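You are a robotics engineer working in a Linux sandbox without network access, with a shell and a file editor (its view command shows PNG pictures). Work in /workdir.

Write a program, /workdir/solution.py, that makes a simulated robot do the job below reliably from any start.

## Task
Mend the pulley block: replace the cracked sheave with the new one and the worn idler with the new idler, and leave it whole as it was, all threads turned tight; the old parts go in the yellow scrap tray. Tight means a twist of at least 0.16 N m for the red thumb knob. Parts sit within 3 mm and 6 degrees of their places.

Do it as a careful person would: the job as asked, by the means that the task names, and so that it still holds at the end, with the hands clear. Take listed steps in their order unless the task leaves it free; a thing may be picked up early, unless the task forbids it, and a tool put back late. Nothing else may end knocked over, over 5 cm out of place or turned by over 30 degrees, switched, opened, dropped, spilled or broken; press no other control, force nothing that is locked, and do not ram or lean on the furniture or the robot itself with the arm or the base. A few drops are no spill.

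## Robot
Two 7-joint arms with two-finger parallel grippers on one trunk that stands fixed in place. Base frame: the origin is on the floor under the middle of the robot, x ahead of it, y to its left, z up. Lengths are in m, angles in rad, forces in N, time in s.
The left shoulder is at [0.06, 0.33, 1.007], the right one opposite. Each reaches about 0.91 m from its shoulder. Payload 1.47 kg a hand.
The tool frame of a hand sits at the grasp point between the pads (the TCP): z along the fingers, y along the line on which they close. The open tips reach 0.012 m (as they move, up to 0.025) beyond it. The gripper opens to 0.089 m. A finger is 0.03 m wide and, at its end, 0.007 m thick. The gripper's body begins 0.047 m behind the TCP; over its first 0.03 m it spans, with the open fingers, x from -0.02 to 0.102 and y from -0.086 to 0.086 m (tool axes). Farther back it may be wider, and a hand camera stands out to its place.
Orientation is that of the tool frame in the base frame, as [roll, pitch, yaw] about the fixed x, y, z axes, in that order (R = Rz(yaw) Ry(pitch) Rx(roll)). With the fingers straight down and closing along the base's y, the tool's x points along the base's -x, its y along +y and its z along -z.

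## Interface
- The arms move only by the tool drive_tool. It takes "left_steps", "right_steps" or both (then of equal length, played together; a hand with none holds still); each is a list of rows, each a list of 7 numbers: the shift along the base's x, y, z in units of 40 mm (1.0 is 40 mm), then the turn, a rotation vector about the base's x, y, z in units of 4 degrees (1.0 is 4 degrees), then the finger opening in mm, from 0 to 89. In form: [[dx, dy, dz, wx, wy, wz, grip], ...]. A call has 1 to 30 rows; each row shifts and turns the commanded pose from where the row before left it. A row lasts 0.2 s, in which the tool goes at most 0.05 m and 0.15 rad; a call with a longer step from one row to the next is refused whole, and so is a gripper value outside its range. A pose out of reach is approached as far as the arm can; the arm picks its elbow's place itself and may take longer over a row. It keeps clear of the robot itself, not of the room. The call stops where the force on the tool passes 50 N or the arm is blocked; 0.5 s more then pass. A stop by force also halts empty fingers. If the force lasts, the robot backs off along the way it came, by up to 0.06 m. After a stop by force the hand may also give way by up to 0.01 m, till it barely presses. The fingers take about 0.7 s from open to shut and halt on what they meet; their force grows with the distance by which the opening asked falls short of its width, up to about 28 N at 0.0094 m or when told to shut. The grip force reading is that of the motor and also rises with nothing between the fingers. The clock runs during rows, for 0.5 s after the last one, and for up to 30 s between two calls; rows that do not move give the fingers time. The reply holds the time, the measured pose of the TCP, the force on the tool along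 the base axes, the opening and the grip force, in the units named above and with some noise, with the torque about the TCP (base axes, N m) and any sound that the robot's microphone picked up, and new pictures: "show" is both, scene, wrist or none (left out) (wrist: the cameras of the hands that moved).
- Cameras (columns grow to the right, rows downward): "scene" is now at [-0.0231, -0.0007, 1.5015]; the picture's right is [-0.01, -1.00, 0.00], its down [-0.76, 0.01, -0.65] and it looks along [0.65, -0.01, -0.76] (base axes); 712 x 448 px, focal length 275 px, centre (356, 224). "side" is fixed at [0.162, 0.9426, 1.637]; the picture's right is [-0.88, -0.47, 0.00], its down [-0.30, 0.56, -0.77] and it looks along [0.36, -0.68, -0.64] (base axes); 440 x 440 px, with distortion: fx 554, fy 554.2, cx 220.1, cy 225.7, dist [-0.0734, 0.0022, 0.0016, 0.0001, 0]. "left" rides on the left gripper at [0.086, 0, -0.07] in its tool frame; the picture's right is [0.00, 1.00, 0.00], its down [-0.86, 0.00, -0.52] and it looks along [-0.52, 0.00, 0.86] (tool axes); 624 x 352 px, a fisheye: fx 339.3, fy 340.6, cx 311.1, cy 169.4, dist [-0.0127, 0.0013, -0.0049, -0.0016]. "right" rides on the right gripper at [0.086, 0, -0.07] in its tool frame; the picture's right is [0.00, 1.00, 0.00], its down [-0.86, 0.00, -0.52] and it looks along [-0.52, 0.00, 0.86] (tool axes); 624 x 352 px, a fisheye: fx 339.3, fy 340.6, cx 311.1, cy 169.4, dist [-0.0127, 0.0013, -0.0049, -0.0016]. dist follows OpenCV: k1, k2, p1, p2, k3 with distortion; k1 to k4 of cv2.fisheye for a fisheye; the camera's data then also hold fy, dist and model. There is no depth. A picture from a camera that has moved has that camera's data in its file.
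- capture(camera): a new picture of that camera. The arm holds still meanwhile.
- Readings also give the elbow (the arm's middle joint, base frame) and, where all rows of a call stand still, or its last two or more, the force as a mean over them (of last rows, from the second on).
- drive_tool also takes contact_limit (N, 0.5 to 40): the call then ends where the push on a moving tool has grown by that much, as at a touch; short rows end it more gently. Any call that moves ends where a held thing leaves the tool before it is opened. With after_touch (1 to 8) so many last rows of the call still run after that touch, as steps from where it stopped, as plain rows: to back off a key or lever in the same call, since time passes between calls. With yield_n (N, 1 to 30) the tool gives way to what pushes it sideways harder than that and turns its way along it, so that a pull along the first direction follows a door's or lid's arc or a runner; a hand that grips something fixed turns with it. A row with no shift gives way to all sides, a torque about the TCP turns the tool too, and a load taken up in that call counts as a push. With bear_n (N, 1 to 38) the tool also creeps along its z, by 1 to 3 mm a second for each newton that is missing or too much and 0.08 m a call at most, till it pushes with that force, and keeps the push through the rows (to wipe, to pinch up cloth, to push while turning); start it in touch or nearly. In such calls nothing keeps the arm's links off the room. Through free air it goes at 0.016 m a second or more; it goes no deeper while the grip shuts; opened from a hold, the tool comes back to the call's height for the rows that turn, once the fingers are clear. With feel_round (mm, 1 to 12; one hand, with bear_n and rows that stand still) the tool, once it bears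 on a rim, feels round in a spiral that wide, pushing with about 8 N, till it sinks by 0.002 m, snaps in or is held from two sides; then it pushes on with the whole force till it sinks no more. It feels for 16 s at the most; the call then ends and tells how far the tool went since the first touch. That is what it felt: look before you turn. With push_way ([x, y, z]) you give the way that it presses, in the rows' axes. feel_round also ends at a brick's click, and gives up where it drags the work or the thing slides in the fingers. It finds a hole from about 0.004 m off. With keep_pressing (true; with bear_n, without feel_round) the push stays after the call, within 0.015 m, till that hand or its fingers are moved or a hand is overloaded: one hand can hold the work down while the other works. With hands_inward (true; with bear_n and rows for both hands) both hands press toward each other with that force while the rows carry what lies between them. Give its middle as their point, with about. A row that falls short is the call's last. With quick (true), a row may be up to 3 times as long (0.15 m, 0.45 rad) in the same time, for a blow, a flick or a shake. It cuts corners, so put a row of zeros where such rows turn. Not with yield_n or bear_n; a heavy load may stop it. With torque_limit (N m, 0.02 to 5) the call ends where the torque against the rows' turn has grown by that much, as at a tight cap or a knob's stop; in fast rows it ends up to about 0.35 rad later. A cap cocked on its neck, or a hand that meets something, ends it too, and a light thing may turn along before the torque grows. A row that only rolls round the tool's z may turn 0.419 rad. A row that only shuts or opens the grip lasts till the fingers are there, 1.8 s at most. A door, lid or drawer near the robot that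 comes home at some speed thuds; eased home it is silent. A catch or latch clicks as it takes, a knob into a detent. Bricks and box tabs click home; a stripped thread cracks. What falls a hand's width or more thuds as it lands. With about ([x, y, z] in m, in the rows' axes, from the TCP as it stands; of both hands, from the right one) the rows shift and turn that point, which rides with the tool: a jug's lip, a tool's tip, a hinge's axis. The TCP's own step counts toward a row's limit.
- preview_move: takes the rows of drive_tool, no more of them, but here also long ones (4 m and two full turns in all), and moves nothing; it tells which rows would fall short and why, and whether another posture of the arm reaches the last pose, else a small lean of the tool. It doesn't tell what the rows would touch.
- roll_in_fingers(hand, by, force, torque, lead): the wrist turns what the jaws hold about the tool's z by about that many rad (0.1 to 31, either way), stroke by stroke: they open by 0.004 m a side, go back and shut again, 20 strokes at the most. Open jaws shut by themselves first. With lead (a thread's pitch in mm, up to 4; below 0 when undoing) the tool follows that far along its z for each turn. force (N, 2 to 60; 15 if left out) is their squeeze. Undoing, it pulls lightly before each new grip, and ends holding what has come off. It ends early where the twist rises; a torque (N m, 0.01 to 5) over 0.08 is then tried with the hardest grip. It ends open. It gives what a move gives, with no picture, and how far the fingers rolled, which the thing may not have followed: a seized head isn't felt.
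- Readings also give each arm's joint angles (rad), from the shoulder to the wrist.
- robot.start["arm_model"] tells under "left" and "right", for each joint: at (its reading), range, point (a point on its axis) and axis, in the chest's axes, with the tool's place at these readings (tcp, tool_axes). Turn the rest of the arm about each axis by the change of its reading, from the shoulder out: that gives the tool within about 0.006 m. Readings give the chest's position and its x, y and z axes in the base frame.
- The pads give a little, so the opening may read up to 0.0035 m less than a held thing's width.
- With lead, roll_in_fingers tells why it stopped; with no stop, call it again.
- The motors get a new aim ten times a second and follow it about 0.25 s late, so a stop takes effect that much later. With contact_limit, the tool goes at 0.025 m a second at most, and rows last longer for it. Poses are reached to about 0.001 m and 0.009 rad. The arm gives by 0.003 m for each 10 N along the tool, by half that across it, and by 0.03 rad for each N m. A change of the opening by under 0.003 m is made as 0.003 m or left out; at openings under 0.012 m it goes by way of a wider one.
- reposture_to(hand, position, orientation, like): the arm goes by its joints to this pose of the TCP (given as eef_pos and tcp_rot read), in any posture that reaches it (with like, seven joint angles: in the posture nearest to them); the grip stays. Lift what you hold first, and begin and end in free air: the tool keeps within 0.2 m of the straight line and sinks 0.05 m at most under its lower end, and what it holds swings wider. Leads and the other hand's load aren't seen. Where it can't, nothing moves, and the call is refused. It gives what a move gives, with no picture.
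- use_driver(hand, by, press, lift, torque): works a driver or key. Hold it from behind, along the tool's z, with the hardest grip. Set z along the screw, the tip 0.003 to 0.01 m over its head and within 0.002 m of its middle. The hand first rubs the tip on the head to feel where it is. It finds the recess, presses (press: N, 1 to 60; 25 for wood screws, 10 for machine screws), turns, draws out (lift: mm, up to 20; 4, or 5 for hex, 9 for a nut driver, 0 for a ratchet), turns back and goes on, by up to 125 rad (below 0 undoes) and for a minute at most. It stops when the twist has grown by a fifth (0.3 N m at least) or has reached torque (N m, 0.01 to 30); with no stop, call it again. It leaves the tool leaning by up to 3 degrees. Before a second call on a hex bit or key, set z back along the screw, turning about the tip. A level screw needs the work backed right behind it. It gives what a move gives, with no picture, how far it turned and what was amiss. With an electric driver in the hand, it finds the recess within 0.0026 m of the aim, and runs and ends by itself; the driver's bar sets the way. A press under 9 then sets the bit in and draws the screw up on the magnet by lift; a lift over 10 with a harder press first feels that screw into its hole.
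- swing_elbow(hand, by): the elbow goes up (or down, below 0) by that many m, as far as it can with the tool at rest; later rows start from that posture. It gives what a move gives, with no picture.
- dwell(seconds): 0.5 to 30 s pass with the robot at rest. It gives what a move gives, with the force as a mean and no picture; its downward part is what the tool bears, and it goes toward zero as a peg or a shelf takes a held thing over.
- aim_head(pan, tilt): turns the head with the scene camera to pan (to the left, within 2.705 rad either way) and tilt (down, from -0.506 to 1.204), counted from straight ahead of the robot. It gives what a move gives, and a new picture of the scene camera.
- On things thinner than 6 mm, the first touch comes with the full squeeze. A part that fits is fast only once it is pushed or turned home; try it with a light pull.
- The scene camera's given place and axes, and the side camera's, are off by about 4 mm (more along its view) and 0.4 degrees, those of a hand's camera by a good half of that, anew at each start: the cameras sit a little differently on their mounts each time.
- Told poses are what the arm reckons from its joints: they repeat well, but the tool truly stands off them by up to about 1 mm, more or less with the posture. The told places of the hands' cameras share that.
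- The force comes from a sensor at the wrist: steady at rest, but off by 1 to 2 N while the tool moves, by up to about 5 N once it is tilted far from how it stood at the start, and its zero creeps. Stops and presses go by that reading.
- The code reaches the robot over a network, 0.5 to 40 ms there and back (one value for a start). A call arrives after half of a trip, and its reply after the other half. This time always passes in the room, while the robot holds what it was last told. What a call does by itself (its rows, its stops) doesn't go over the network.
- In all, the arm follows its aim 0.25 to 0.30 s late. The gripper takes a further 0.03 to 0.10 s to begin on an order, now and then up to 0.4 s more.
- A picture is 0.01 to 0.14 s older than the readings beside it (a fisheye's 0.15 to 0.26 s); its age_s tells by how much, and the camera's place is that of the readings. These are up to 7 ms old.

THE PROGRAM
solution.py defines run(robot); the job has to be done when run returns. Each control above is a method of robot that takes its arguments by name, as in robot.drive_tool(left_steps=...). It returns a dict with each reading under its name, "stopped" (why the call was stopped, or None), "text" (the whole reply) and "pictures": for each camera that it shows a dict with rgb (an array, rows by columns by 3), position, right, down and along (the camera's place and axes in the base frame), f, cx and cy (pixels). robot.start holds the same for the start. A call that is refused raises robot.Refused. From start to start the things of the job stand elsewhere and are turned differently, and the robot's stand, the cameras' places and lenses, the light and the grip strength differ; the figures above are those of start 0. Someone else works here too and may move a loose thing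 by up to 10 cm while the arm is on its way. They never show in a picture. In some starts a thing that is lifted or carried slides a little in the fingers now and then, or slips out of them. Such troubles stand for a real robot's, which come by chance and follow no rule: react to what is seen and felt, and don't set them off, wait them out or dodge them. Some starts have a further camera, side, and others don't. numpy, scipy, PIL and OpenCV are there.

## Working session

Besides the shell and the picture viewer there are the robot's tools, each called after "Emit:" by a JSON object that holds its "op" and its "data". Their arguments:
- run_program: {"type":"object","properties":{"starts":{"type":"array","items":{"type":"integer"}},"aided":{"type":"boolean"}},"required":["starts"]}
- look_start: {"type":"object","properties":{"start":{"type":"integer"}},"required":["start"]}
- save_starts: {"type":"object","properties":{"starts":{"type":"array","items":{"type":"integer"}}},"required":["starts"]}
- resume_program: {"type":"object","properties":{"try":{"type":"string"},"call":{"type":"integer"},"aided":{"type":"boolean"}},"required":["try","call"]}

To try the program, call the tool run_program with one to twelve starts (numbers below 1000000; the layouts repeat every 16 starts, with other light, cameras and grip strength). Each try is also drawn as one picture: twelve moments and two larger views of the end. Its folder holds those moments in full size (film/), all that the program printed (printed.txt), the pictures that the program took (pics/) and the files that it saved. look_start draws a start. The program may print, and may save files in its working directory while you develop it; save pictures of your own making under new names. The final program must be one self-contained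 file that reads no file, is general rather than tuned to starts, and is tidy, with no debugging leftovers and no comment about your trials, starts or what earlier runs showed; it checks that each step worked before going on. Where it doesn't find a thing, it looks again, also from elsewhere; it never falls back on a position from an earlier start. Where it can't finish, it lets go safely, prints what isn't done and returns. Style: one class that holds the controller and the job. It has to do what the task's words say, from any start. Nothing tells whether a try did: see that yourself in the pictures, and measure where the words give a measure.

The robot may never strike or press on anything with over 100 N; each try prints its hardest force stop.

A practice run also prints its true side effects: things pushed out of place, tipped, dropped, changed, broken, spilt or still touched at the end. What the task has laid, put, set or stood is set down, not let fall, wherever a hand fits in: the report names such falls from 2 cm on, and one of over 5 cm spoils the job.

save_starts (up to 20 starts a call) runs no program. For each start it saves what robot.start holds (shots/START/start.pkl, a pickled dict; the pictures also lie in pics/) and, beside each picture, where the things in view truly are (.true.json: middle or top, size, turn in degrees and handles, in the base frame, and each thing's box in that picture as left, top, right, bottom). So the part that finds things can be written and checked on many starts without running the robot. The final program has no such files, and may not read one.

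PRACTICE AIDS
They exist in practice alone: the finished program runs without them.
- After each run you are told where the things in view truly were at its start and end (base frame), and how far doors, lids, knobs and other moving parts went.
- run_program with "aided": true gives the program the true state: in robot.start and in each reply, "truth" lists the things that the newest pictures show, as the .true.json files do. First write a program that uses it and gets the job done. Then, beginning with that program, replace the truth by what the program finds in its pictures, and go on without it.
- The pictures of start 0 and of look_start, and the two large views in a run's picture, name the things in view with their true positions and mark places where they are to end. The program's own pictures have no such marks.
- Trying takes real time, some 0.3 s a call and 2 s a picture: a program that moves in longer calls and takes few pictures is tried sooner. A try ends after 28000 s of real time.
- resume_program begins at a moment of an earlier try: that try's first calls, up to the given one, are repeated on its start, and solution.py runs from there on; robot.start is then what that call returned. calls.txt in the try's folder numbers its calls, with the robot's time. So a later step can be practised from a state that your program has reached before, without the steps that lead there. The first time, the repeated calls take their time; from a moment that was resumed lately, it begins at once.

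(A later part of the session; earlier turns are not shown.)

Emit:
{"op": "run_program", "data": {"starts": [68,69,70,71,72,73,74,75,76,77,78,79]}}

```text
start 68: the program ran to its end; ended at 786 s after 506 calls; force stops 0; side effects: none; picture: runs/029_start68/film.png
truly, at the start (base frame, m): brass spacer middle [0.62, -0.033, 0.82], turned -90.0 degrees; new sheave middle [0.549, 0.074, 0.781], turned -45.0 degrees; brass spacer middle [0.62, -0.127, 0.791], turned -90.0 degrees; brass spacer middle [0.62, -0.127, 0.82], turned -90.0 degrees; new idler middle [0.526, 0.218, 0.781], turned -156.0 degrees; cable keeper middle [0.62, -0.08, 0.806], turned -90.0 degrees; cover bar middle [0.62, -0.08, 0.83], turned -90.0 degrees; red thumb knob middle [0.62, -0.033, 0.845], turned -90.0 degrees; red thumb knob middle [0.62, -0.127, 0.845], turned -90.0 degrees; cracked sheave middle [0.62, -0.033, 0.806], turned -90.0 degrees; worn idler middle [0.62, -0.127, 0.806], turned -90.0 degrees; scrap top [0.61, -0.34, 0.776], turned -90.0 degrees; yellow scrap tray middle [0.61, -0.34, 0.784], turned -90.0 degrees; pulley bracket middle [0.62, -0.08, 0.809], turned -90.0 degrees; pulley board middle [0.65, -0.08, 0.766], turned -90.0 degrees
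truly, at the end (base frame, m): brass spacer middle [0.621, -0.033, 0.82], turned -94.0 degrees; new sheave middle [0.621, -0.033, 0.806], turned -25.0 degrees; brass spacer middle [0.621, -0.127, 0.791], turned -90.0 degrees; brass spacer middle [0.621, -0.127, 0.82], turned -128.0 degrees; new idler middle [0.621, -0.127, 0.806], turned 73.0 degrees; cable keeper middle [0.62, -0.08, 0.806], turned -90.0 degrees; cover bar middle [0.621, -0.079, 0.83], turned -90.0 degrees; red thumb knob middle [0.621, -0.033, 0.845], turned 32.0 degrees; red thumb knob middle [0.621, -0.127, 0.845], turned -21.0 degrees; cracked sheave middle [0.611, -0.31, 0.785], turned -70.0 degrees; worn idler middle [0.61, -0.371, 0.785], turned -90.0 degrees; scrap top [0.61, -0.34, 0.776], turned -90.0 degrees; yellow scrap tray middle [0.61, -0.34, 0.784], turned -90.0 degrees
The pulley block is mended.

start 69: the program ran to its end; ended at 770 s after 509 calls; force stops 0; side effects: none; picture: runs/029_start69/film.png
truly, at the start (base frame, m): new sheave middle [0.622, 0.129, 0.781], turned -143.0 degrees; new idler middle [0.561, 0.26, 0.781], turned -108.0 degrees; cable keeper middle [0.62, -0.03, 0.806], turned -90.0 degrees; cover bar middle [0.62, -0.03, 0.83], turned -90.0 degrees; red thumb knob middle [0.62, 0.017, 0.845], turned -90.0 degrees; red thumb knob middle [0.62, -0.077, 0.845], turned -90.0 degrees; cracked sheave middle [0.62, 0.017, 0.806], turned -90.0 degrees; worn idler middle [0.62, -0.077, 0.806], turned -90.0 degrees; scrap top [0.61, -0.29, 0.776], turned -90.0 degrees; yellow scrap tray middle [0.61, -0.29, 0.784], turned -90.0 degrees; pulley bracket middle [0.62, -0.03, 0.809], turned -90.0 degrees; pulley board middle [0.65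, -0.03, 0.766], turned -90.0 degrees
truly, at the end (base frame, m): new sheave middle [0.619, 0.016, 0.806], turned -163.0 degrees; new idler middle [0.62, -0.077, 0.806], turned 72.0 degrees; cable keeper middle [0.619, -0.03, 0.806], turned -90.0 degrees; cover bar middle [0.62, -0.031, 0.83], turned -90.0 degrees; red thumb knob middle [0.62, 0.017, 0.845], turned 144.0 degrees; red thumb knob middle [0.62, -0.077, 0.845], turned -59.0 degrees; cracked sheave middle [0.61, -0.259, 0.785], turned -70.0 degrees; worn idler middle [0.61, -0.32, 0.785], turned -90.0 degrees; scrap top [0.61, -0.29, 0.776], turned -90.0 degrees
truly, parts that move: check scale tare button slides from 0 (shut) to 2 (open) mm: -0 at the start, -0 to -0 on the way, -0 at the end
The pulley block is mended.

start 70: the program ran to its end; ended at 819 s after 561 calls; force stops 0; side effects: none; picture: runs/029_start70/film.png
truly, at the start (base frame, m): new sheave middle [0.628, 0.481, 0.778], turned 136.0 degrees; new idler middle [0.641, 0.297, 0.781], turned 124.0 degrees; cable keeper middle [0.67, 0.12, 0.806], turned -90.0 degrees; cover bar middle [0.67, 0.12, 0.83], turned -90.0 degrees; red thumb knob middle [0.67, 0.167, 0.845], turned -90.0 degrees; red thumb knob middle [0.67, 0.073, 0.845], turned -90.0 degrees; cracked sheave middle [0.67, 0.167, 0.806], turned -90.0 degrees; worn idler middle [0.67, 0.073, 0.806], turned -90.0 degrees; scrap top [0.66, -0.14, 0.776], turned -90.0 degrees; yellow scrap tray middle [0.66, -0.14, 0.784], turned -90.0 degrees; pulley bracket middle [0.67, 0.12, 0.809], turned -90.0 degrees; pulley board middle [0.7, 0.12, 0.766], turned -90.0 degrees
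truly, at the end (base frame, m): new sheave middle [0.67, 0.166, 0.806], turned 105.0 degrees; new idler middle [0.668, 0.072, 0.806], turned -56.0 degrees; cable keeper middle [0.669, 0.12, 0.806], turned -91.0 degrees; cover bar middle [0.67, 0.12, 0.83], turned -91.0 degrees; red thumb knob middle [0.669, 0.167, 0.845], turned -110.0 degrees; red thumb knob middle [0.668, 0.073, 0.845], turned -113.0 degrees; cracked sheave middle [0.628, -0.138, 0.785], turned -50.0 degrees; worn idler middle [0.687, -0.14, 0.785], turned -140.0 degrees; scrap top [0.66, -0.14, 0.776], turned -90.0 degrees
truly, parts that move: check scale tare button slides from 0 (shut) to 2 (open) mm: -0 at the start, -0 to -0 on the way, -0 at the end
The pulley block is mended.

start 71: the program ran to its end; ended at 789 s after 520 calls; force stops 0; side effects: none; picture: runs/029_start71/film.png
truly, at the start (base frame, m): new sheave middle [0.609, 0.351, 0.781], turned -168.0 degrees; new idler middle [0.744, 0.37, 0.781], turned 27.0 degrees; cable keeper middle [0.67, 0.12, 0.806], turned -90.0 degrees; cover bar middle [0.67, 0.12, 0.83], turned -90.0 degrees; red thumb knob middle [0.67, 0.167, 0.845], turned -90.0 degrees; red thumb knob middle [0.67, 0.073, 0.845], turned -90.0 degrees; cracked sheave middle [0.67, 0.167, 0.806], turned -90.0 degrees; worn idler middle [0.67, 0.073, 0.806], turned -90.0 degrees; scrap top [0.66, -0.14, 0.776], turned -90.0 degrees; yellow scrap tray middle [0.66, -0.14, 0.784], turned -90.0 degrees; pulley bracket middle [0.67, 0.12, 0.809], turned -90.0 degrees; pulley board middle [0.7, 0.12, 0.766], turned -90.0 degrees
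truly, at the end (base frame, m): new sheave middle [0.67, 0.167, 0.806], turned -72.0 degrees; new idler middle [0.67, 0.073, 0.806], turned -115.0 degrees; cable keeper middle [0.67, 0.12, 0.806], turned -90.0 degrees; cover bar middle [0.67, 0.119, 0.83], turned -90.0 degrees; red thumb knob middle [0.67, 0.167, 0.845], turned -111.0 degrees; red thumb knob middle [0.67, 0.073, 0.845], turned 68.0 degrees; cracked sheave middle [0.627, -0.137, 0.785], turned -50.0 degrees; worn idler middle [0.689, -0.14, 0.785], turned -140.0 degrees; scrap top [0.66, -0.14, 0.776], turned -90.0 degrees
truly, parts that move: check scale tare button slides from 0 (shut) to 2 (open) mm: -0 at the start, -0 to -0 on the way, -0 at the end
The pulley block is mended.

start 72: the program ran to its end; ended at 836 s after 559 calls; force stops 0; side effects: none; picture: runs/029_start72/film.png
truly, at the start (base frame, m): new sheave middle [0.681, 0.156, 0.781], turned -174.0 degrees; new idler middle [0.573, 0.204, 0.781], turned -40.0 degrees; cable keeper middle [0.67, -0.03, 0.806], turned -90.0 degrees; cover bar middle [0.67, -0.03, 0.83], turned -90.0 degrees; red thumb knob middle [0.67, 0.017, 0.845], turned -90.0 degrees; red thumb knob middle [0.67, -0.077, 0.845], turned -90.0 degrees; cracked sheave middle [0.67, 0.017, 0.806], turned -90.0 degrees; worn idler middle [0.67, -0.077, 0.806], turned -90.0 degrees; scrap top [0.66, -0.29, 0.776], turned -90.0 degrees
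truly, at the end (base frame, m): new sheave middle [0.67, 0.017, 0.806], turned -145.0 degrees; new idler middle [0.67, -0.077, 0.806], turned -161.0 degrees; cable keeper middle [0.67, -0.03, 0.806], turned -90.0 degrees; cover bar middle [0.671, -0.03, 0.83], turned -90.0 degrees; red thumb knob middle [0.67, 0.017, 0.845], turned 142.0 degrees; red thumb knob middle [0.67, -0.077, 0.845], turned 48.0 degrees; cracked sheave middle [0.66, -0.26, 0.785], turned -70.0 degrees; worn idler middle [0.66, -0.32, 0.785], turned -89.0 degrees; scrap top [0.66, -0.29, 0.776], turned -90.0 degrees
truly, parts that move: check scale tare button slides from 0 (shut) to 2 (open) mm: -0 at the start, -0 to -0 on the way, -0 at the end
The pulley block is mended.

start 73: the program ran to its end; ended at 857 s after 593 calls; force stops 0; side effects: none; picture: runs/029_start73/film.png
truly, at the start (base frame, m): new sheave middle [0.553, 0.36, 0.781], turned -9.0 degrees; brass spacer middle [0.62, -0.027, 0.791], turned -90.0 degrees; brass spacer middle [0.62, -0.027, 0.82], turned -90.0 degrees; new idler middle [0.69, 0.192, 0.781], turned -121.0 degrees; cable keeper middle [0.62, 0.02, 0.806], turned -90.0 degrees; cover bar middle [0.62, 0.02, 0.83], turned -90.0 degrees; red thumb knob middle [0.62, 0.067, 0.845], turned -90.0 degrees; red thumb knob middle [0.62, -0.027, 0.845], turned -90.0 degrees; cracked sheave middle [0.62, 0.067, 0.806], turned -90.0 degrees; worn idler middle [0.62, -0.027, 0.806], turned -90.0 degrees; scrap top [0.61, -0.24, 0.776], turned -90.0 degrees; pulley bracket middle [0.62, 0.02, 0.809], turned -90.0 degrees; yellow scrap tray middle [0.61, -0.24, 0.784], turned -90.0 degrees; pulley board middle [0.65, 0.02, 0.766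], turned -90.0 degrees
truly, at the end (base frame, m): new sheave middle [0.62, 0.067, 0.806], turned 122.0 degrees; brass spacer middle [0.62, -0.027, 0.791], turned -90.0 degrees; brass spacer middle [0.62, -0.026, 0.82], turned -162.0 degrees; new idler middle [0.621, -0.027, 0.806], turned 99.0 degrees; cable keeper middle [0.62, 0.02, 0.806], turned -90.0 degrees; cover bar middle [0.62, 0.021, 0.83], turned -89.0 degrees; red thumb knob middle [0.62, 0.067, 0.845], turned 68.0 degrees; red thumb knob middle [0.62, -0.027, 0.845], turned -130.0 degrees; cracked sheave middle [0.61, -0.21, 0.785], turned -70.0 degrees; worn idler middle [0.611, -0.272, 0.785], turned -89.0 degrees; scrap top [0.61, -0.24, 0.776], turned -90.0 degrees
truly, parts that move: check scale tare button slides from 0 (shut) to 2 (open) mm: -0 at the start, -0 to -0 on the way, -0 at the end
The pulley block is mended.

start 74: the program ran to its end; ended at 795 s after 549 calls; force stops 0; side effects: none; picture: runs/029_start74/film.png
truly, at the start (base frame, m): new sheave middle [0.556, 0.311, 0.781], turned -11.0 degrees; new idler middle [0.661, 0.246, 0.781], turned -134.0 degrees; cable keeper middle [0.62, -0.03, 0.806], turned -90.0 degrees; cover bar middle [0.62, -0.03, 0.83], turned -90.0 degrees; red thumb knob middle [0.62, 0.017, 0.845], turned -90.0 degrees; red thumb knob middle [0.62, -0.077, 0.845], turned -90.0 degrees; cracked sheave middle [0.62, 0.017, 0.806], turned -90.0 degrees; worn idler middle [0.62, -0.077, 0.806], turned -90.0 degrees; scrap top [0.61, -0.29, 0.776], turned -90.0 degrees; pulley bracket middle [0.62, -0.03, 0.809], turned -90.0 degrees; pulley board middle [0.65, -0.03, 0.766], turned -90.0 degrees; yellow scrap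 tray middle [0.61, -0.29, 0.784], turned -90.0 degrees
truly, at the end (base frame, m): new sheave middle [0.62, 0.017, 0.806], turned -30.0 degrees; new idler middle [0.62, -0.077, 0.806], turned 39.0 degrees; cable keeper middle [0.62, -0.03, 0.806], turned -90.0 degrees; cover bar middle [0.621, -0.029, 0.83], turned -90.0 degrees; red thumb knob middle [0.62, 0.017, 0.845], turned 105.0 degrees; red thumb knob middle [0.62, -0.077, 0.845], turned -95.0 degrees; cracked sheave middle [0.61, -0.26, 0.785], turned -69.0 degrees; worn idler middle [0.611, -0.321, 0.785], turned -90.0 degrees; scrap top [0.61, -0.29, 0.776], turned -90.0 degrees
truly, parts that move: check scale tare button slides from 0 (shut) to 2 (open) mm: -0 at the start, -0 to -0 on the way, -0 at the end
The pulley block is mended.

start 75: the program ran to its end; ended at 766 s after 518 calls; force stops 0; side effects: none; picture: runs/029_start75/film.png
truly, at the start (base frame, m): brass spacer middle [0.67, 0.117, 0.82], turned -90.0 degrees; new sheave middle [0.735, 0.287, 0.781], turned -102.0 degrees; brass spacer middle [0.67, 0.023, 0.791], turned -90.0 degrees; brass spacer middle [0.67, 0.023, 0.82], turned -90.0 degrees; new idler middle [0.643, 0.387, 0.781], turned 97.0 degrees; cable keeper middle [0.67, 0.07, 0.806], turned -90.0 degrees; cover bar middle [0.67, 0.07, 0.83], turned -90.0 degrees; red thumb knob middle [0.67, 0.117, 0.845], turned -90.0 degrees; red thumb knob middle [0.67, 0.023, 0.845], turned -90.0 degrees; cracked sheave middle [0.67, 0.117, 0.806], turned -90.0 degrees; worn idler middle [0.67, 0.023, 0.806], turned -90.0 degrees; scrap top [0.66, -0.19, 0.776], turned -90.0 degrees; pulley bracket middle [0.67, 0.07, 0.809], turned -90.0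 degrees; pulley board middle [0.7, 0.07, 0.766], turned -90.0 degrees; yellow scrap tray middle [0.66, -0.19, 0.784], turned -90.0 degrees
truly, at the end (base frame, m): brass spacer middle [0.669, 0.117, 0.82], turned 49.0 degrees; new sheave middle [0.669, 0.117, 0.806], turned 117.0 degrees; brass spacer middle [0.669, 0.023, 0.791], turned -90.0 degrees; brass spacer middle [0.668, 0.023, 0.82], turned -53.0 degrees; new idler middle [0.669, 0.024, 0.806], turned -44.0 degrees; cable keeper middle [0.669, 0.07, 0.806], turned -90.0 degrees; cover bar middle [0.669, 0.071, 0.83], turned -91.0 degrees; red thumb knob middle [0.669, 0.117, 0.845], turned 70.0 degrees; red thumb knob middle [0.669, 0.023, 0.845], turned -72.0 degrees; cracked sheave middle [0.66, -0.222, 0.785], turned -80.0 degrees; worn idler middle [0.66, -0.16, 0.785], turned -70.0 degrees; scrap top [0.66, -0.19, 0.776], turned -90.0 degrees
truly, parts that move: check scale tare button slides from 0 (shut) to 2 (open) mm: -0 at the start, -0 to -0 on the way, -0 at the end
The pulley block is mended.

start 76: the program ran to its end; ended at 769 s after 511 calls; force stops 0; side effects: none; picture: runs/029_start76/film.png
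truly, at the start (base frame, m): brass spacer middle [0.57, 0.017, 0.82], turned -90.0 degrees; new sheave middle [0.589, 0.135, 0.781], turned -101.0 degrees; brass spacer middle [0.57, -0.077, 0.791], turned -90.0 degrees; brass spacer middle [0.57, -0.077, 0.82], turned -90.0 degrees; new idler middle [0.492, 0.244, 0.781], turned -111.0 degrees; cable keeper middle [0.57, -0.03, 0.806], turned -90.0 degrees; cover bar middle [0.57, -0.03, 0.83], turned -90.0 degrees; red thumb knob middle [0.57, 0.017, 0.845], turned -90.0 degrees; red thumb knob middle [0.57, -0.077, 0.845], turned -90.0 degrees; cracked sheave middle [0.57, 0.017, 0.806], turned -90.0 degrees; worn idler middle [0.57, -0.077, 0.806], turned -90.0 degrees; scrap top [0.56, -0.29, 0.776], turned -90.0 degrees; pulley bracket middle [0.57, -0.03, 0.809], turned -90.0 degrees; pulley board middle [0.6, -0.03, 0.766], turned -90.0 degrees; yellow scrap tray middle [0.56, -0.29, 0.784], turned -90.0 degrees
truly, at the end (base frame, m): brass spacer middle [0.57, 0.017, 0.82], turned 94.0 degrees; new sheave middle [0.57, 0.017, 0.806], turned -101.0 degrees; brass spacer middle [0.57, -0.077, 0.791], turned -90.0 degrees; brass spacer middle [0.57, -0.077, 0.82], turned 119.0 degrees; new idler middle [0.57, -0.077, 0.806], turned 89.0 degrees; cable keeper middle [0.57, -0.03, 0.806], turned -90.0 degrees; cover bar middle [0.57, -0.03, 0.83], turned -90.0 degrees; red thumb knob middle [0.57, 0.017, 0.845], turned 104.0 degrees; red thumb knob middle [0.57, -0.077, 0.845], turned -61.0 degrees; cracked sheave middle [0.558, -0.26, 0.785], turned -70.0 degrees; worn idler middle [0.561, -0.321, 0.785], turned -89.0 degrees; scrap top [0.56, -0.29, 0.776], turned -90.0 degrees; yellow scrap tray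 middle [0.56, -0.29, 0.784], turned -90.0 degrees
The pulley block is mended.

start 77: the program ran to its end; ended at 785 s after 544 calls; force stops 0; side effects: none; picture: runs/029_start77/film.png
truly, at the start (base frame, m): brass spacer middle [0.57, 0.017, 0.791], turned -90.0 degrees; brass spacer middle [0.57, 0.017, 0.82], turned -90.0 degrees; new sheave middle [0.658, 0.141, 0.781], turned 14.0 degrees; brass spacer middle [0.57, -0.077, 0.791], turned -90.0 degrees; brass spacer middle [0.57, -0.077, 0.82], turned -90.0 degrees; new idler middle [0.577, 0.248, 0.781], turned 87.0 degrees; cable keeper middle [0.57, -0.03, 0.806], turned -90.0 degrees; cover bar middle [0.57, -0.03, 0.83], turned -90.0 degrees; red thumb knob middle [0.57, 0.017, 0.845], turned -90.0 degrees; red thumb knob middle [0.57, -0.077, 0.845], turned -90.0 degrees; cracked sheave middle [0.57, 0.017, 0.806], turned -90.0 degrees; worn idler middle [0.57, -0.077, 0.806], turned -90.0 degrees; scrap top [0.56, -0.29, 0.776], turned -90.0 degrees; pulley bracket middle [0.57, -0.03, 0.809], turned -90.0 degrees; yellow scrap tray middle [0.56, -0.29, 0.784], turned -90.0 degrees; pulley board middle [0.6, -0.03, 0.766], turned -90.0 degrees
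truly, at the end (base frame, m): brass spacer middle [0.571, 0.017, 0.791], turned -90.0 degrees; brass spacer middle [0.571, 0.017, 0.82], turned 40.0 degrees; new sheave middle [0.571, 0.017, 0.806], turned -17.0 degrees; brass spacer middle [0.57, -0.077, 0.791], turned -90.0 degrees; brass spacer middle [0.571, -0.077, 0.82], turned -140.0 degrees; new idler middle [0.571, -0.077, 0.806], turned -93.0 degrees; cable keeper middle [0.571, -0.03, 0.806], turned -90.0 degrees; cover bar middle [0.571, -0.03, 0.83], turned -90.0 degrees; red thumb knob middle [0.571, 0.017, 0.845], turned 106.0 degrees; red thumb knob middle [0.57, -0.077, 0.845], turned -61.0 degrees; cracked sheave middle [0.559, -0.26, 0.785], turned -70.0 degrees; worn idler middle [0.561, -0.322, 0.785], turned -90.0 degrees; scrap top [0.56, -0.29, 0.776], turned -90.0 degrees; yellow scrap tray middle [0.56, -0.29, 0.784], turned -90.0 degrees
The pulley block is mended.

start 78: the program ran to its end; ended at 808 s after 539 calls; force stops 0; side effects: none; picture: runs/029_start78/film.png
truly, at the start (base frame, m): new sheave middle [0.586, 0.378, 0.781], turned -17.0 degrees; new idler middle [0.617, 0.281, 0.781], turned 19.0 degrees; cable keeper middle [0.57, 0.12, 0.806], turned -90.0 degrees; cover bar middle [0.57, 0.12, 0.83], turned -90.0 degrees; red thumb knob middle [0.57, 0.167, 0.845], turned -90.0 degrees; red thumb knob middle [0.57, 0.073, 0.845], turned -90.0 degrees; cracked sheave middle [0.57, 0.167, 0.806], turned -90.0 degrees; worn idler middle [0.57, 0.073, 0.806], turned -90.0 degrees; scrap top [0.56, -0.14, 0.776], turned -90.0 degrees; yellow scrap tray middle [0.56, -0.14, 0.784], turned -90.0 degrees; pulley bracket middle [0.57, 0.12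, 0.809], turned -90.0 degrees; pulley board middle [0.6, 0.12, 0.766], turned -90.0 degrees
truly, at the end (base frame, m): new sheave middle [0.571, 0.166, 0.806], turned 134.0 degrees; new idler middle [0.571, 0.072, 0.806], turned -117.0 degrees; cable keeper middle [0.571, 0.12, 0.806], turned -90.0 degrees; cover bar middle [0.571, 0.119, 0.83], turned -90.0 degrees; red thumb knob middle [0.57, 0.167, 0.845], turned -39.0 degrees; red thumb knob middle [0.571, 0.073, 0.845], turned 178.0 degrees; cracked sheave middle [0.56, -0.113, 0.785], turned -110.0 degrees; worn idler middle [0.561, -0.171, 0.785], turned -80.0 degrees; scrap top [0.561, -0.14, 0.776], turned -90.0 degrees
truly, parts that move: check scale tare button slides from 0 (shut) to 2 (open) mm: -0 at the start, -0 to -0 on the way, -0 at the end
The pulley block is mended.

start 79: the program ran to its end; ended at 804 s after 569 calls; force stops 0; side effects: none; picture: runs/029_start79/film.png
truly, at the start (base frame, m): new sheave middle [0.543, 0.244, 0.781], turned 36.0 degrees; new idler middle [0.424, -0.044, 0.781], turned 98.0 degrees; cable keeper middle [0.52, -0.03, 0.806], turned -90.0 degrees; cover bar middle [0.52, -0.03, 0.83], turned -90.0 degrees; red thumb knob middle [0.52, 0.017, 0.845], turned -90.0 degrees; red thumb knob middle [0.52, -0.077, 0.845], turned -90.0 degrees; cracked sheave middle [0.52, 0.017, 0.806], turned -90.0 degrees; worn idler middle [0.52, -0.077, 0.806], turned -90.0 degrees; scrap top [0.51, -0.29, 0.776], turned -90.0 degrees; yellow scrap tray middle [0.51, -0.29, 0.784], turned -90.0 degrees; pulley bracket middle [0.52, -0.03, 0.809], turned -90.0 degrees; pulley board middle [0.55, -0.03, 0.766], turned -90.0 degrees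; pulley block leaflet middle [0.823, 0.069, 0.893], turned -89.0 degrees
truly, at the end (base frame, m): new sheave middle [0.519, 0.017, 0.806], turned 6.0 degrees; new idler middle [0.518, -0.077, 0.806], turned -132.0 degrees; cable keeper middle [0.518, -0.03, 0.806], turned -91.0 degrees; cover bar middle [0.518, -0.03, 0.83], turned -91.0 degrees; red thumb knob middle [0.519, 0.017, 0.845], turned 108.0 degrees; red thumb knob middle [0.518, -0.077, 0.845], turned -58.0 degrees; cracked sheave middle [0.509, -0.259, 0.785], turned -70.0 degrees; worn idler middle [0.51, -0.32, 0.785], turned -90.0 degrees; scrap top [0.51, -0.29, 0.776], turned -90.0 degrees; yellow scrap tray middle [0.51, -0.29, 0.784], turned -90.0 degrees
truly, parts that move: check scale tare button slides from 0 (shut) to 2 (open) mm: -0 at the start, -0 to -0 on the way, -0 at the end
The pulley block is mended.
```

```bash
cd /workdir; cmp solution.py dev/main.py && echo same; ls runs/029_start70; ls runs/029_start70/pics | wc -l; ls runs/029_start70/pics | head -8; ls runs/029_start70/film; head -c 1500 runs/029_start70/calls.txt; echo; grep -n roll_in runs/029_start70/calls.txt | cut -c1-300
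```

```text
same
calls.txt
film
film.png
pics
printed.txt
solution.py
138
000_left.json
000_left.png
000_right.json
000_right.png
000_scene.json
000_scene.png
000_side.json
000_side.png
00_0s.png
01_34s.png
02_73s.png
03_106s.png
04_150s.png
05_211s.png
06_263s.png
07_363s.png
08_498s.png
09_616s.png
10_720s.png
11_819s.png
1 2.0 s drive_tool
2 4.9 s drive_tool
3 4.9 s capture
4 11.0 s reposture_to
5 13.2 s drive_tool
6 13.2 s capture
7 15.4 s drive_tool
8 17.0 s drive_tool
9 19.6 s drive_tool
10 20.7 s drive_tool
11 22.1 s drive_tool
12 23.2 s drive_tool
13 24.7 s drive_tool
14 24.8 s capture
15 25.5 s drive_tool
16 26.6 s drive_tool
17 28.2 s drive_tool
18 28.2 s capture
19 29.4 s drive_tool
20 30.9 s drive_tool
21 30.9 s capture
22 31.7 s drive_tool
23 32.8 s drive_tool
24 34.4 s drive_tool
25 34.4 s capture
26 38.2 s drive_tool
27 41.1 s reposture_to
28 43.2 s drive_tool
29 43.2 s capture
30 45.2 s drive_tool
31 46.9 s drive_tool
32 46.9 s capture
33 47.7 s drive_tool
34 48.9 s drive_tool
35 50.5 s drive_tool
36 50.5 s capture
37 51.6 s drive_tool
38 53.2 s drive_tool
39 53.2 s capture
40 54.1 s drive_tool
41 55.2 s drive_tool
42 56.4 s drive_tool
43 56.4 s capture
44 60.9 s drive_tool
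45 63.7 s reposture_to
46 66.8 s drive_tool
47 66.8 s capture
48 68.7 s drive_tool
49 70.2 s drive_tool
50 70.2 s capture
51 72.7 s drive_tool
52 74.9 s drive_tool
53 74.9 s capture
54 76.7 s drive_tool
55 78.3 s drive_tool
56 78.3 s capture
57 81.8 s drive_tool
58 83.8 s drive_tool
59 83.8 s capture
60 85.2 s drive_tool
61 86.7 s drive_tool
62 87.7 s drive_tool
63 88.6 s drive_tool
64 89.5 s drive_tool
65 90.5 s drive_tool
66 93.6 s drive_tool
67 94.8 s drive_tool
68 96.1 s drive_tool
69 98.9 s drive_tool
70 99.8 s drive_tool
71 100.7 s drive_tool
72 101.9 s drive_tool
73 105.0 s drive_tool
74 106.2 s drive_t
```

```bash
cd /workdir; cat dev/p7_fit.py dev/p8_job.py
```

```text
    # ------------------------------------------------------------------ pins and threads

    def fit(self, part):
        """Put the held part on its pin; if it won't go, park it for a new grip."""
        hand, failures = self.held.hand, 0
        for _ in range(5):
            cost, seat, yaw = self.best_delivery(hand, part, self.held.lean, self.held.turn, 'pin')
            if failures == 2 or not np.isfinite(cost):
                break
            if part.kind == 'knob':
                yaw = self.middle_yaw[hand] + self.STROKE / 2
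            if self.follow_plate(self.carry(seat, yaw)) > 0.004:
                continue
            if part.kind == 'knob' and self.start_knob(part, yaw):
                return self.screw_down(part)
            if part.kind != 'knob' and self.thread_on(part, yaw):
                return self.release('pin')
            failures += 1
        self.park(part)

    def pin_top(self, part, yaw):
        """Bring the held part just over its pin. Gives the TCP's place at which it would touch the pin's top."""
        top = self.carry_place(np.r_[self.seat(part)[:2], self.plate[2] + self.PIN_TOP], yaw)
        self.go(self.held.hand, top + [0, 0, 0.016], yaw, self.held.lean, tolerance=0.001)
        self.held.free_force = self.force(self.held.hand)
        self.lower(self.held.hand, 0.011, step=0.004)
        return top

    def probe(self, hand, rim, offset, depth, limit=3.0):
        """Feel down beside a place, by x + iy. Gives how far below it the hand got."""
        self.shift(hand, [0, 0, max(rim[2] + 0.003 - self.position(hand)[2], 0.001)])
        self.centre(hand, rim + [offset.real, offset.imag, 0])
        self.lower(hand, self.position(hand)[2] - rim[2] + depth, limit)
        return rim[2] - self.position(hand)[2]

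    @staticmethod
    def round_about(yaw):
        """Offsets as x + iy, in ever wider rings."""
        ring = 0.0012 * np.exp(1j * (yaw + np.array([0, 3, 1, 4, 2, 5]) * np.pi / 3))
        return np.r_[ring, 1.8j * ring, 2.7 * ring]

    def thread_on(self, part, yaw):
        """Lower the held part down its pin, trying round about wherever it catches. Tells whether it is seated."""
        hand = self.held.hand
        if part.kind == 'bar':
            yaw += self.wrap(self.plate[5] - self.held.turn - yaw, np.pi)
        axis = self.pin_top(part, yaw)
        self.centre(hand, axis)
        for _ in range(10):
            rest = self.pose_of(part)[2] - self.seat(part)[2]
            if rest < 0.008 or not self.lower(hand, rest - 0.004, 6.0, 0.004):
                self.lower(hand, 0.01, 5.0)
            sunk = rest - (self.pose_of(part)[2] - self.seat(part)[2])
            if rest - sunk < 0.003:
                return True
            rim = np.r_[axis[:2], self.position(hand)[2]]
            on_top = rim[2] > axis[2] - 0.003
            if on_top or sunk < 0.002:
                offsets = self.round_about(yaw)[:18 if on_top else 12]
                if not any(self.probe(hand, rim, offset, 0.005, 5.0) > 0.002 for offset in offsets):
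                    break
                axis[:2] = self.position(hand)[:2]
        self.lift_off(hand, part)
        return False

    def start_knob(self, knob, yaw):
        """Feel for the stud with the held knob and start it on the thread. Tells whether that worked."""
        hand = self.held.hand
        rim = self.pin_top(knob, yaw)
        below = self.probe(hand, rim, 0.004j * np.exp(1j * yaw), 0.009)
        if below > 0.007:
            return False
        rim[2] -= below
        for offset in np.r_[0, self.round_about(yaw)]:
            if self.probe(hand, rim, offset, 0.009) > 0.002:
                self.shift(hand, [0, 0, -0.002], still=1)
                self.roll(hand, -self.STROKE, self.pose_of(knob), -self.STROKE_LEAD)
                self.shift(hand, [0, 0, 0.0015])
                if self.holds_on_thread(hand):
                    return True
                self.rise(hand, rim[2] + 0.006)
                self.go(hand, yaw=yaw)
        return False

    def holds_on_thread(self, hand):
        """Pull lightly at the held knob till it resists or comes up. Tells whether the thread keeps it."""
        start = self.position(hand)[2]
        for pull in (0.0035, 0.002, 0.002, 0.002):
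            self.shift(hand, [0, 0, pull], still=2)
            if self.force(hand)[2] < self.held.free_force[2] - 3.0:
                break
            if self.position(hand)[2] > start + 0.0025:
                return False
        return True

    def knob_stance(self, knob, yaw):
        """The yaw next to the given one with a lobe facing a jaw, and the TCP's place for gripping so."""
        yaw += self.wrap(knob.pose[5] + np.pi / 2 - yaw, np.pi / 5)
        lobe = 0.001 * np.sign(np.cos(5 * (yaw + np.pi / 2 - knob.pose[5])))
        place = self.grip_place(knob, yaw, 0.0) + lobe * self.attitude(yaw)[:, 1]
        return yaw, place + [0, 0, knob.raised]

    def regrip_knob(self, hand, knob, direction):
        """With open fingers, wind the wrist back and grip the knob for a stroke in that direction."""
        yaw, place = self.knob_stance(knob, self.free_yaw(hand) - direction * self.STROKE / 2)
        self.go(hand, place, yaw, 0.0, tolerance=0.001)
        self.centre(hand, place, 0.0006)
        if not self.grasp(hand, knob, 0.0):
            raise Unfinished('a knob is not on its stud')
        self.held.offset = (self.seat(knob)[:3] + [0, 0, knob.raised] - self.position(hand)) @ self.rotation(hand)

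    def over_knob(self, hand, knob, yaw):
        """Look at a knob on its stud and put the open fingers round it. Tells whether it is there."""
        self.jaws[hand] = self.opening_for(knob)
        for _ in range(3):
            self.travel(hand, self.seat(knob), yaw)
            view = self.look(hand)
            if self.follow_plate(view) < 0.008:
                break
        pose, score = self.pinpoint(view, 'knob', self.seat(knob) + [0, 0, knob.raised, 0, 0, 0], 0.004, 0.63)
        if score < 0.4:
            return False
        knob.pose = pose
        yaw, place = self.knob_stance(knob, yaw)
        self.go(hand, place + [0, 0, 0.024], yaw, 0.0)
        return not self.lower(hand, 0.023, 4.0, 0.005)

    def unscrew(self, knob):
        """Turn a knob off its stud and put it on the board."""
        hand = self.nearest_hand(self.seat(knob))
        if not self.over_knob(hand, knob, self.middle_yaw[hand] - self.STROKE / 2):
            knob.where, knob.pose, knob.sure = 'loose', self.pose_of(knob), False
            return
        for _ in range(20):
            self.regrip_knob(hand, knob, 1)
            self.roll(hand, self.STROKE, self.seat(knob), self.STROKE_LEAD)
            knob.raised = min(knob.raised + self.STROKE_LEAD, 0.007)
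            if not self.holds_on_thread(hand):
                self.lift_off(hand, knob)
                return self.park(knob)
            self.ungrip('pin')
        raise Unfinished('a knob does not come off')

    def screw_down(self, knob):
        """Run the started knob down its thread and tighten it; one that binds early is not sure to be on straight."""
        hand = self.held.hand
        knob.raised = 0.0065
        for _ in range(20):
            self.ungrip('pin')
            self.regrip_knob(hand, knob, -1)
            start = self.yaw(hand)
            bound = self.roll(hand, -self.STROKE, self.seat(knob), -self.STROKE_LEAD, torque_limit=0.12)
            knob.raised = max(knob.raised + self.STROKE_LEAD * (self.yaw(hand) - start) / self.STROKE, 0.0)
            if bound and self.tighten(knob):
                self.release('pin')
                knob.sure = knob.raised < 0.003
                return
        raise Unfinished('a knob does not get tight')

    def tighten(self, knob):
        """Turn the held knob on in small steps, feeling its twist at rest. Tells whether it is tight."""
        hand = self.held.hand
        for step in range(14):
            self.roll(hand, -0.06, self.seat(knob), still=2)
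            twist = self.twist(hand) - self.held.free_twist
            if twist > self.TIGHT:
                return True
            if step >= 2 and twist < 0.06:
                break
        return False

    # ------------------------------------------------------------------ the job

    def transfer(self, part, goal):
        """Bring a part to the board, the tray or its pin, whatever happens on the way."""
        setbacks = 0
        for _ in range(12):
            try:
                self.attempt(part, goal)
            except Slipped:
                self.recover(part, goal)
            except self.troubles:
                setbacks += 1
                if setbacks == 3:
                    raise
                self.let_go()
                part.sure = False
            on_board = part.where == 'loose' and abs(part.pose[2] - self.plate[2]) < 0.002 and not self.tilt(part.pose)
            if part.sure and (on_board if goal == 'board' else part.where == goal):
                return
        raise Unfinished(f'the {part.kind} does not get to the {goal}')

    def attempt(self, part, goal):
        """Take a part one step nearer to its goal."""
        if goal == 'tray' and not self.tray.sure:
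            self.search(self.tray, self.nearest_hand(self.tray.pose))
        if part.kind == 'knob' and part.where == 'pin':
            self.unscrew(part)
        elif not self.pick(part, goal):
            self.park(part)
        elif goal == 'tray':
            self.scrap(part)
        else:
            self.fit(part)

    def recover(self, part, goal):
        """Find a part that has slipped out of the fingers; over its pin, it is first felt for there."""
        hand = self.held.hand
        self.ungrip('loose')
        self.rise(hand, self.travel_height())
        part.sure, part.raised = False, 0.007
        if np.linalg.norm((part.pose - self.seat(part))[:2]) < 0.008:
            part.where = 'pin'
            return
        self.search(part, hand)
        if goal == 'tray' and self.is_in_tray(part) and self.plan_pick(part, goal) is None:
            part.where, part.spot = 'tray', self.own_axes(self.tray.pose, self.pose_of(part))

    def tell_wheels_apart(self, hand):
        """See which pin carries the large wheel."""
        self.travel(hand, self.plate, self.middle_yaw[hand])
        view = self.look(hand)
        self.follow_plate(view)
        wheels = [part for part in self.parts if part.kind.endswith(('sheave', 'idler'))]
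        scores = [sum(self.pinpoint(view, part.kind, self.on_plate(way * part.side, self.SEATS['sheave']))[1]
                      for part in wheels if part.where == 'pin') for way in (1, -1)]
        if scores[1] > scores[0]:
            for part in wheels:
                part.side = -part.side

    def named(self, *kinds):
        return [part for kind in kinds for part in self.parts if part.kind == kind]

    def mend(self):
        self.survey()
        main = self.nearest_hand(self.plate)
        self.calibrate(main, first=True)
        self.calibrate(self.HANDS[main == self.HANDS[0]], first=False)
        for part in self.named('new sheave', 'new idler'):
            self.search(part, self.nearest_hand(part.pose))
        for part in self.named('knob', 'bar'):
            self.transfer(part, 'board')
        self.tell_wheels_apart(self.busy)
        for part in self.named('spacer'):
            self.transfer(part, 'board')
        for part in self.named('old sheave', 'old idler'):
            self.transfer(part, 'tray')
            part.done = True
        for part in self.named('new sheave', 'new idler', 'spacer', 'bar', 'knob'):
            self.transfer(part, 'pin')
            part.done = True

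    def let_go(self):
        """Put down what is in hand: on its pin if it is there, else on a free bit of the board or right where it is."""
        if not self.held:
            return
        hand, part = self.held.hand, self.held.part
        pose = self.pose_of(part)
        on_pin = self.over_pin(pose) and pose[2] < self.plate[2] + self.PIN_TOP - 0.002
        try:
            if not on_pin:
                with suppress(*self.troubles):
                    self.rise(hand, self.travel_height())
                    return self.park(part)
            self.lower(hand, self.pose_of(part)[2] - self.plate[2] + 0.02, step=0.004)
        except Slipped:
            pass
        self.release('pin' if on_pin else 'loose')

    def work(self):
        try:
            self.mend()
            print('The pulley block is mended.')
        except self.troubles as reason:
            left = [part.kind for part in self.parts if not part.done] or ['everything']
            print(f'Stopped: {reason}. Not done: {", ".join(left)}.')
            with suppress(*self.troubles):
                self.let_go()
        for hand in self.HANDS:
            with suppress(Slipped, *self.troubles):
                self.rest(hand)


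def run(robot):
    PulleyMender(robot).work()
```

```bash
cd /workdir; cat dev/p6_hand.py
```

```text
    # ------------------------------------------------------------------ taking and putting

    def grip_place(self, part, yaw, lean):
        return self.pose_of(part)[:3] - self.attitude(yaw, lean) @ self.grip_offset(part, lean)

    def grasp(self, hand, part, lean):
        """Shut the fingers on a part. Tells whether it is between them."""
        pose, opening, free_force, free_twist = self.pose_of(part), self.jaws[hand], self.force(hand), self.twist(hand)
        self.set_jaws(hand, 0.0)
        if abs(self.width(hand) + 0.001 - 2 * self.KINDS[part.kind][0]) > 0.004:
            self.set_jaws(hand, opening)
            return False
        offset = (pose[:3] - self.position(hand)) @ self.rotation(hand)
        self.held = SimpleNamespace(hand=hand, part=part, lean=lean, width=self.width(hand), offset=offset * [1, 0, 1],
                                    turn=pose[5] - self.yaw(hand), free_force=free_force, free_twist=free_twist)
        part.where = 'hand'
        return True

    def ungrip(self, where):
        """Open the fingers where they are."""
        hand, part = self.held.hand, self.held.part
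        part.pose = self.pose_of(part)
        part.where, self.held = where, None
        self.set_jaws(hand, self.opening_for(part) - 0.002)

    def release(self, where):
        """Let go of the part and go up."""
        hand, self.held.part.sure = self.held.hand, True
        self.ungrip(where)
        self.rise(hand, self.travel_height())

    def pick(self, part, goal):
        """Take a part off its pin or the board. Tells whether it can go straight to its goal."""
        for _ in range(10):
            on_pin = part.where == 'pin'
            if not on_pin and not part.sure:
                self.search(part, self.nearest_hand(part.pose))
            plan = self.plan_pick(part, goal)
            if plan is None:
                self.shove(part)
                continue
            hand = plan.hand
            self.jaws[hand] = plan.opening
            self.travel(hand, self.grip_place(part, plan.yaw, plan.lean), plan.yaw, plan.lean)
            view = self.look(hand)
            if self.follow_parts(view, but=part) or (on_pin and self.follow_plate(view) > 0.008):
                continue
            if (on_pin or self.approach(part, plan, view)) and self.close_in(part, plan):
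                if not on_pin:
                    self.measure_grip(self.look(hand))
                self.lift_off(hand, part)
                return plan.direct
            if on_pin and not part.sure:
                part.where, part.pose = 'loose', self.pose_of(part)
            part.sure = False
        raise Unfinished(f'the {part.kind} cannot be gripped')

    def approach(self, part, plan, view):
        """Go down to just over a loose part. Tells whether it lies where the plan has it."""
        for near in (False, True):
            pose = self.locate(self.look(plan.hand) if near else view, part)
            if pose is None or self.note(part, pose):
                return False
            if part.kind in self.PERIODS:
                yaws = self.yaws_for(plan.hand, part, part.pose)
                plan.yaw = yaws[np.argmin(abs(yaws - plan.yaw))]
            if not near:
                self.go(plan.hand, self.over(part, plan, 0.012), plan.yaw, plan.lean, still=2)
        return True

    def over(self, part, plan, clearance):
        """The TCP's place with the open fingers just over a part."""
        height = self.KINDS[part.kind][2] + self.extra_height(part)
        return self.grip_place(part, plan.yaw, plan.lean) + [0, 0, height + clearance]

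    def shove(self, part):
        """Push a hemmed-in part towards open board with the shut fingers."""
        plan = self.plan_shove(part)
        hand = plan.hand
        self.jaws[hand] = 0.0
        self.travel(hand, plan.start, plan.yaw, plan.lean)
        if not self.lower(hand, self.position(hand)[2] - plan.start[2], step=0.005):
            self.shift(hand, plan.shift, 0.005, contact_limit=7.0)
            self.shift(hand, -0.003 * plan.shift / np.linalg.norm(plan.shift))
        part.pose[:2] += (self.position(hand) - plan.start)[:2]
        part.sure = False
        self.rise(hand, self.travel_height())

    def close_in(self, part, plan):
        """Feel the way down round a part and grip it."""
        hand = plan.hand
        place = self.grip_place(part, plan.yaw, plan.lean)
        above = self.over(part, plan, 0.006 if part.sure else 0.05)
        self.go(hand, above, plan.yaw, plan.lean)
        self.centre(hand, above, 0.0008)
        if self.lower(hand, self.position(hand)[2] - place[2], 4.0, 0.004):
            if self.position(hand)[2] > place[2] + self.KINDS[part.kind][2] / 4:
                return False
            self.shift(hand, [0, 0, 0.001])
        return self.grasp(hand, part, plan.lean)

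    def lift_off(self, hand, part):
        """Lift the held part, with care while it is on its pin."""
        for _ in range(5):
            pose = self.pose_of(part)
            rest = self.plate[2] + self.PIN_TOP + 0.004 - pose[2]
            if rest < 0.001 or not self.over_pin(pose) or not self.shift(hand, [0, 0, rest], 0.005, contact_limit=6.0):
                return self.rise(hand, self.travel_height())
            self.shift(hand, [0, 0, -0.002], still=2)
            self.give_way(hand)
        raise Unfinished(f'the {part.kind} is stuck on its pin')

    def over_pin(self, pose):
        return min(np.linalg.norm((pose - self.on_plate(side, 0))[:2]) for side in (1, 0, -1)) < 0.008

    def give_way(self, hand):
        """Move a little the way the held part is being pushed sideways."""
        self.shift(hand, [*np.clip(0.00025 * self.side_push(), -0.001, 0.001), 0])

    def carry_place(self, pose, yaw):
        """Where the TCP has to be for the held part to be at a pose."""
        return pose[:3] - self.attitude(yaw, self.held.lean) @ self.held.offset

    def carry(self, pose, yaw):
        """Carry the held part over a pose and look at it there."""
        hand = self.held.hand
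        if self.held.lean > 0.5:
            self.travel(hand, pose, yaw)
        self.travel(hand, self.carry_place(pose, yaw), yaw, self.held.lean)
        view = self.look(hand)
        self.measure_slide(view)
        return view

    def set_down(self, pose, yaw, where, trusting):
        """Lower the held part till it rests at a pose, and let go. Tells whether the way was free."""
        hand, part = self.held.hand, self.held.part
        place = self.carry_place(pose, yaw)
        allowed = 0.005 + self.extra_height(part) + self.KINDS[part.kind][2] * trusting
        self.go(hand, place + [0, 0, 0.034], yaw, self.held.lean)
        touched = self.lower(hand, 0.026, step=0.005) or self.lower(hand, 0.016)
        if not touched or self.position(hand)[2] - place[2] > allowed:
            return False
        level = not self.tilt(part.pose)
        self.release(where)
        part.pose[2], part.sure = pose[2], level
        if self.lean(hand) > 0.5:
            self.go(hand, lean=0.0)
        return True

    def park(self, part):
        """Put the held part on a free bit of the board; a toppled one is tipped towards upright on the way."""
        held, shunned = self.held, []
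        if self.toppled(part) and held.lean < 0.5:
            held.lean += 1.3 - held.lean if abs(self.tilt(part.pose)) > 2 else 0.8
            down = np.array([-np.sin(held.lean), 0, np.cos(held.lean)])
            held.offset = held.offset - [0, 0, self.KINDS[part.kind][2] / 2] + 0.017 * down
        for _ in range(6):
            cost, pose, yaw = self.best_delivery(held.hand, part, held.lean, held.turn, 'board', shunned)
            if not np.isfinite(cost):
                break
            if self.follow_parts(self.carry(pose, yaw), but=part):
                continue
            if self.set_down(pose, yaw, 'loose', trusting=len(shunned) > 0):
                return
            shunned.append((part.kind, pose))
        raise Unfinished(f'the {part.kind} cannot be put down')

    def scrap(self, part):
        """Lay the held old wheel in the tray, or on the board if the tray has to be looked for."""
        for attempt in range(5):
            cost, pose, yaw = self.best_delivery(self.held.hand, part, self.held.lean, self.held.turn, 'tray')
            if not np.isfinite(cost):
                break
            spot = self.own_axes(self.tray.pose, pose)
            tray = self.locate(self.carry(pose, yaw), self.tray)
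            if tray is None:
                self.tray.sure = False
                break
            if not self.note(self.tray, tray) and self.set_down(self.in_tray(spot), yaw, 'tray', trusting=attempt > 1):
                part.spot = self.own_axes(self.tray.pose, part.pose)
                return
        self.park(part)
```

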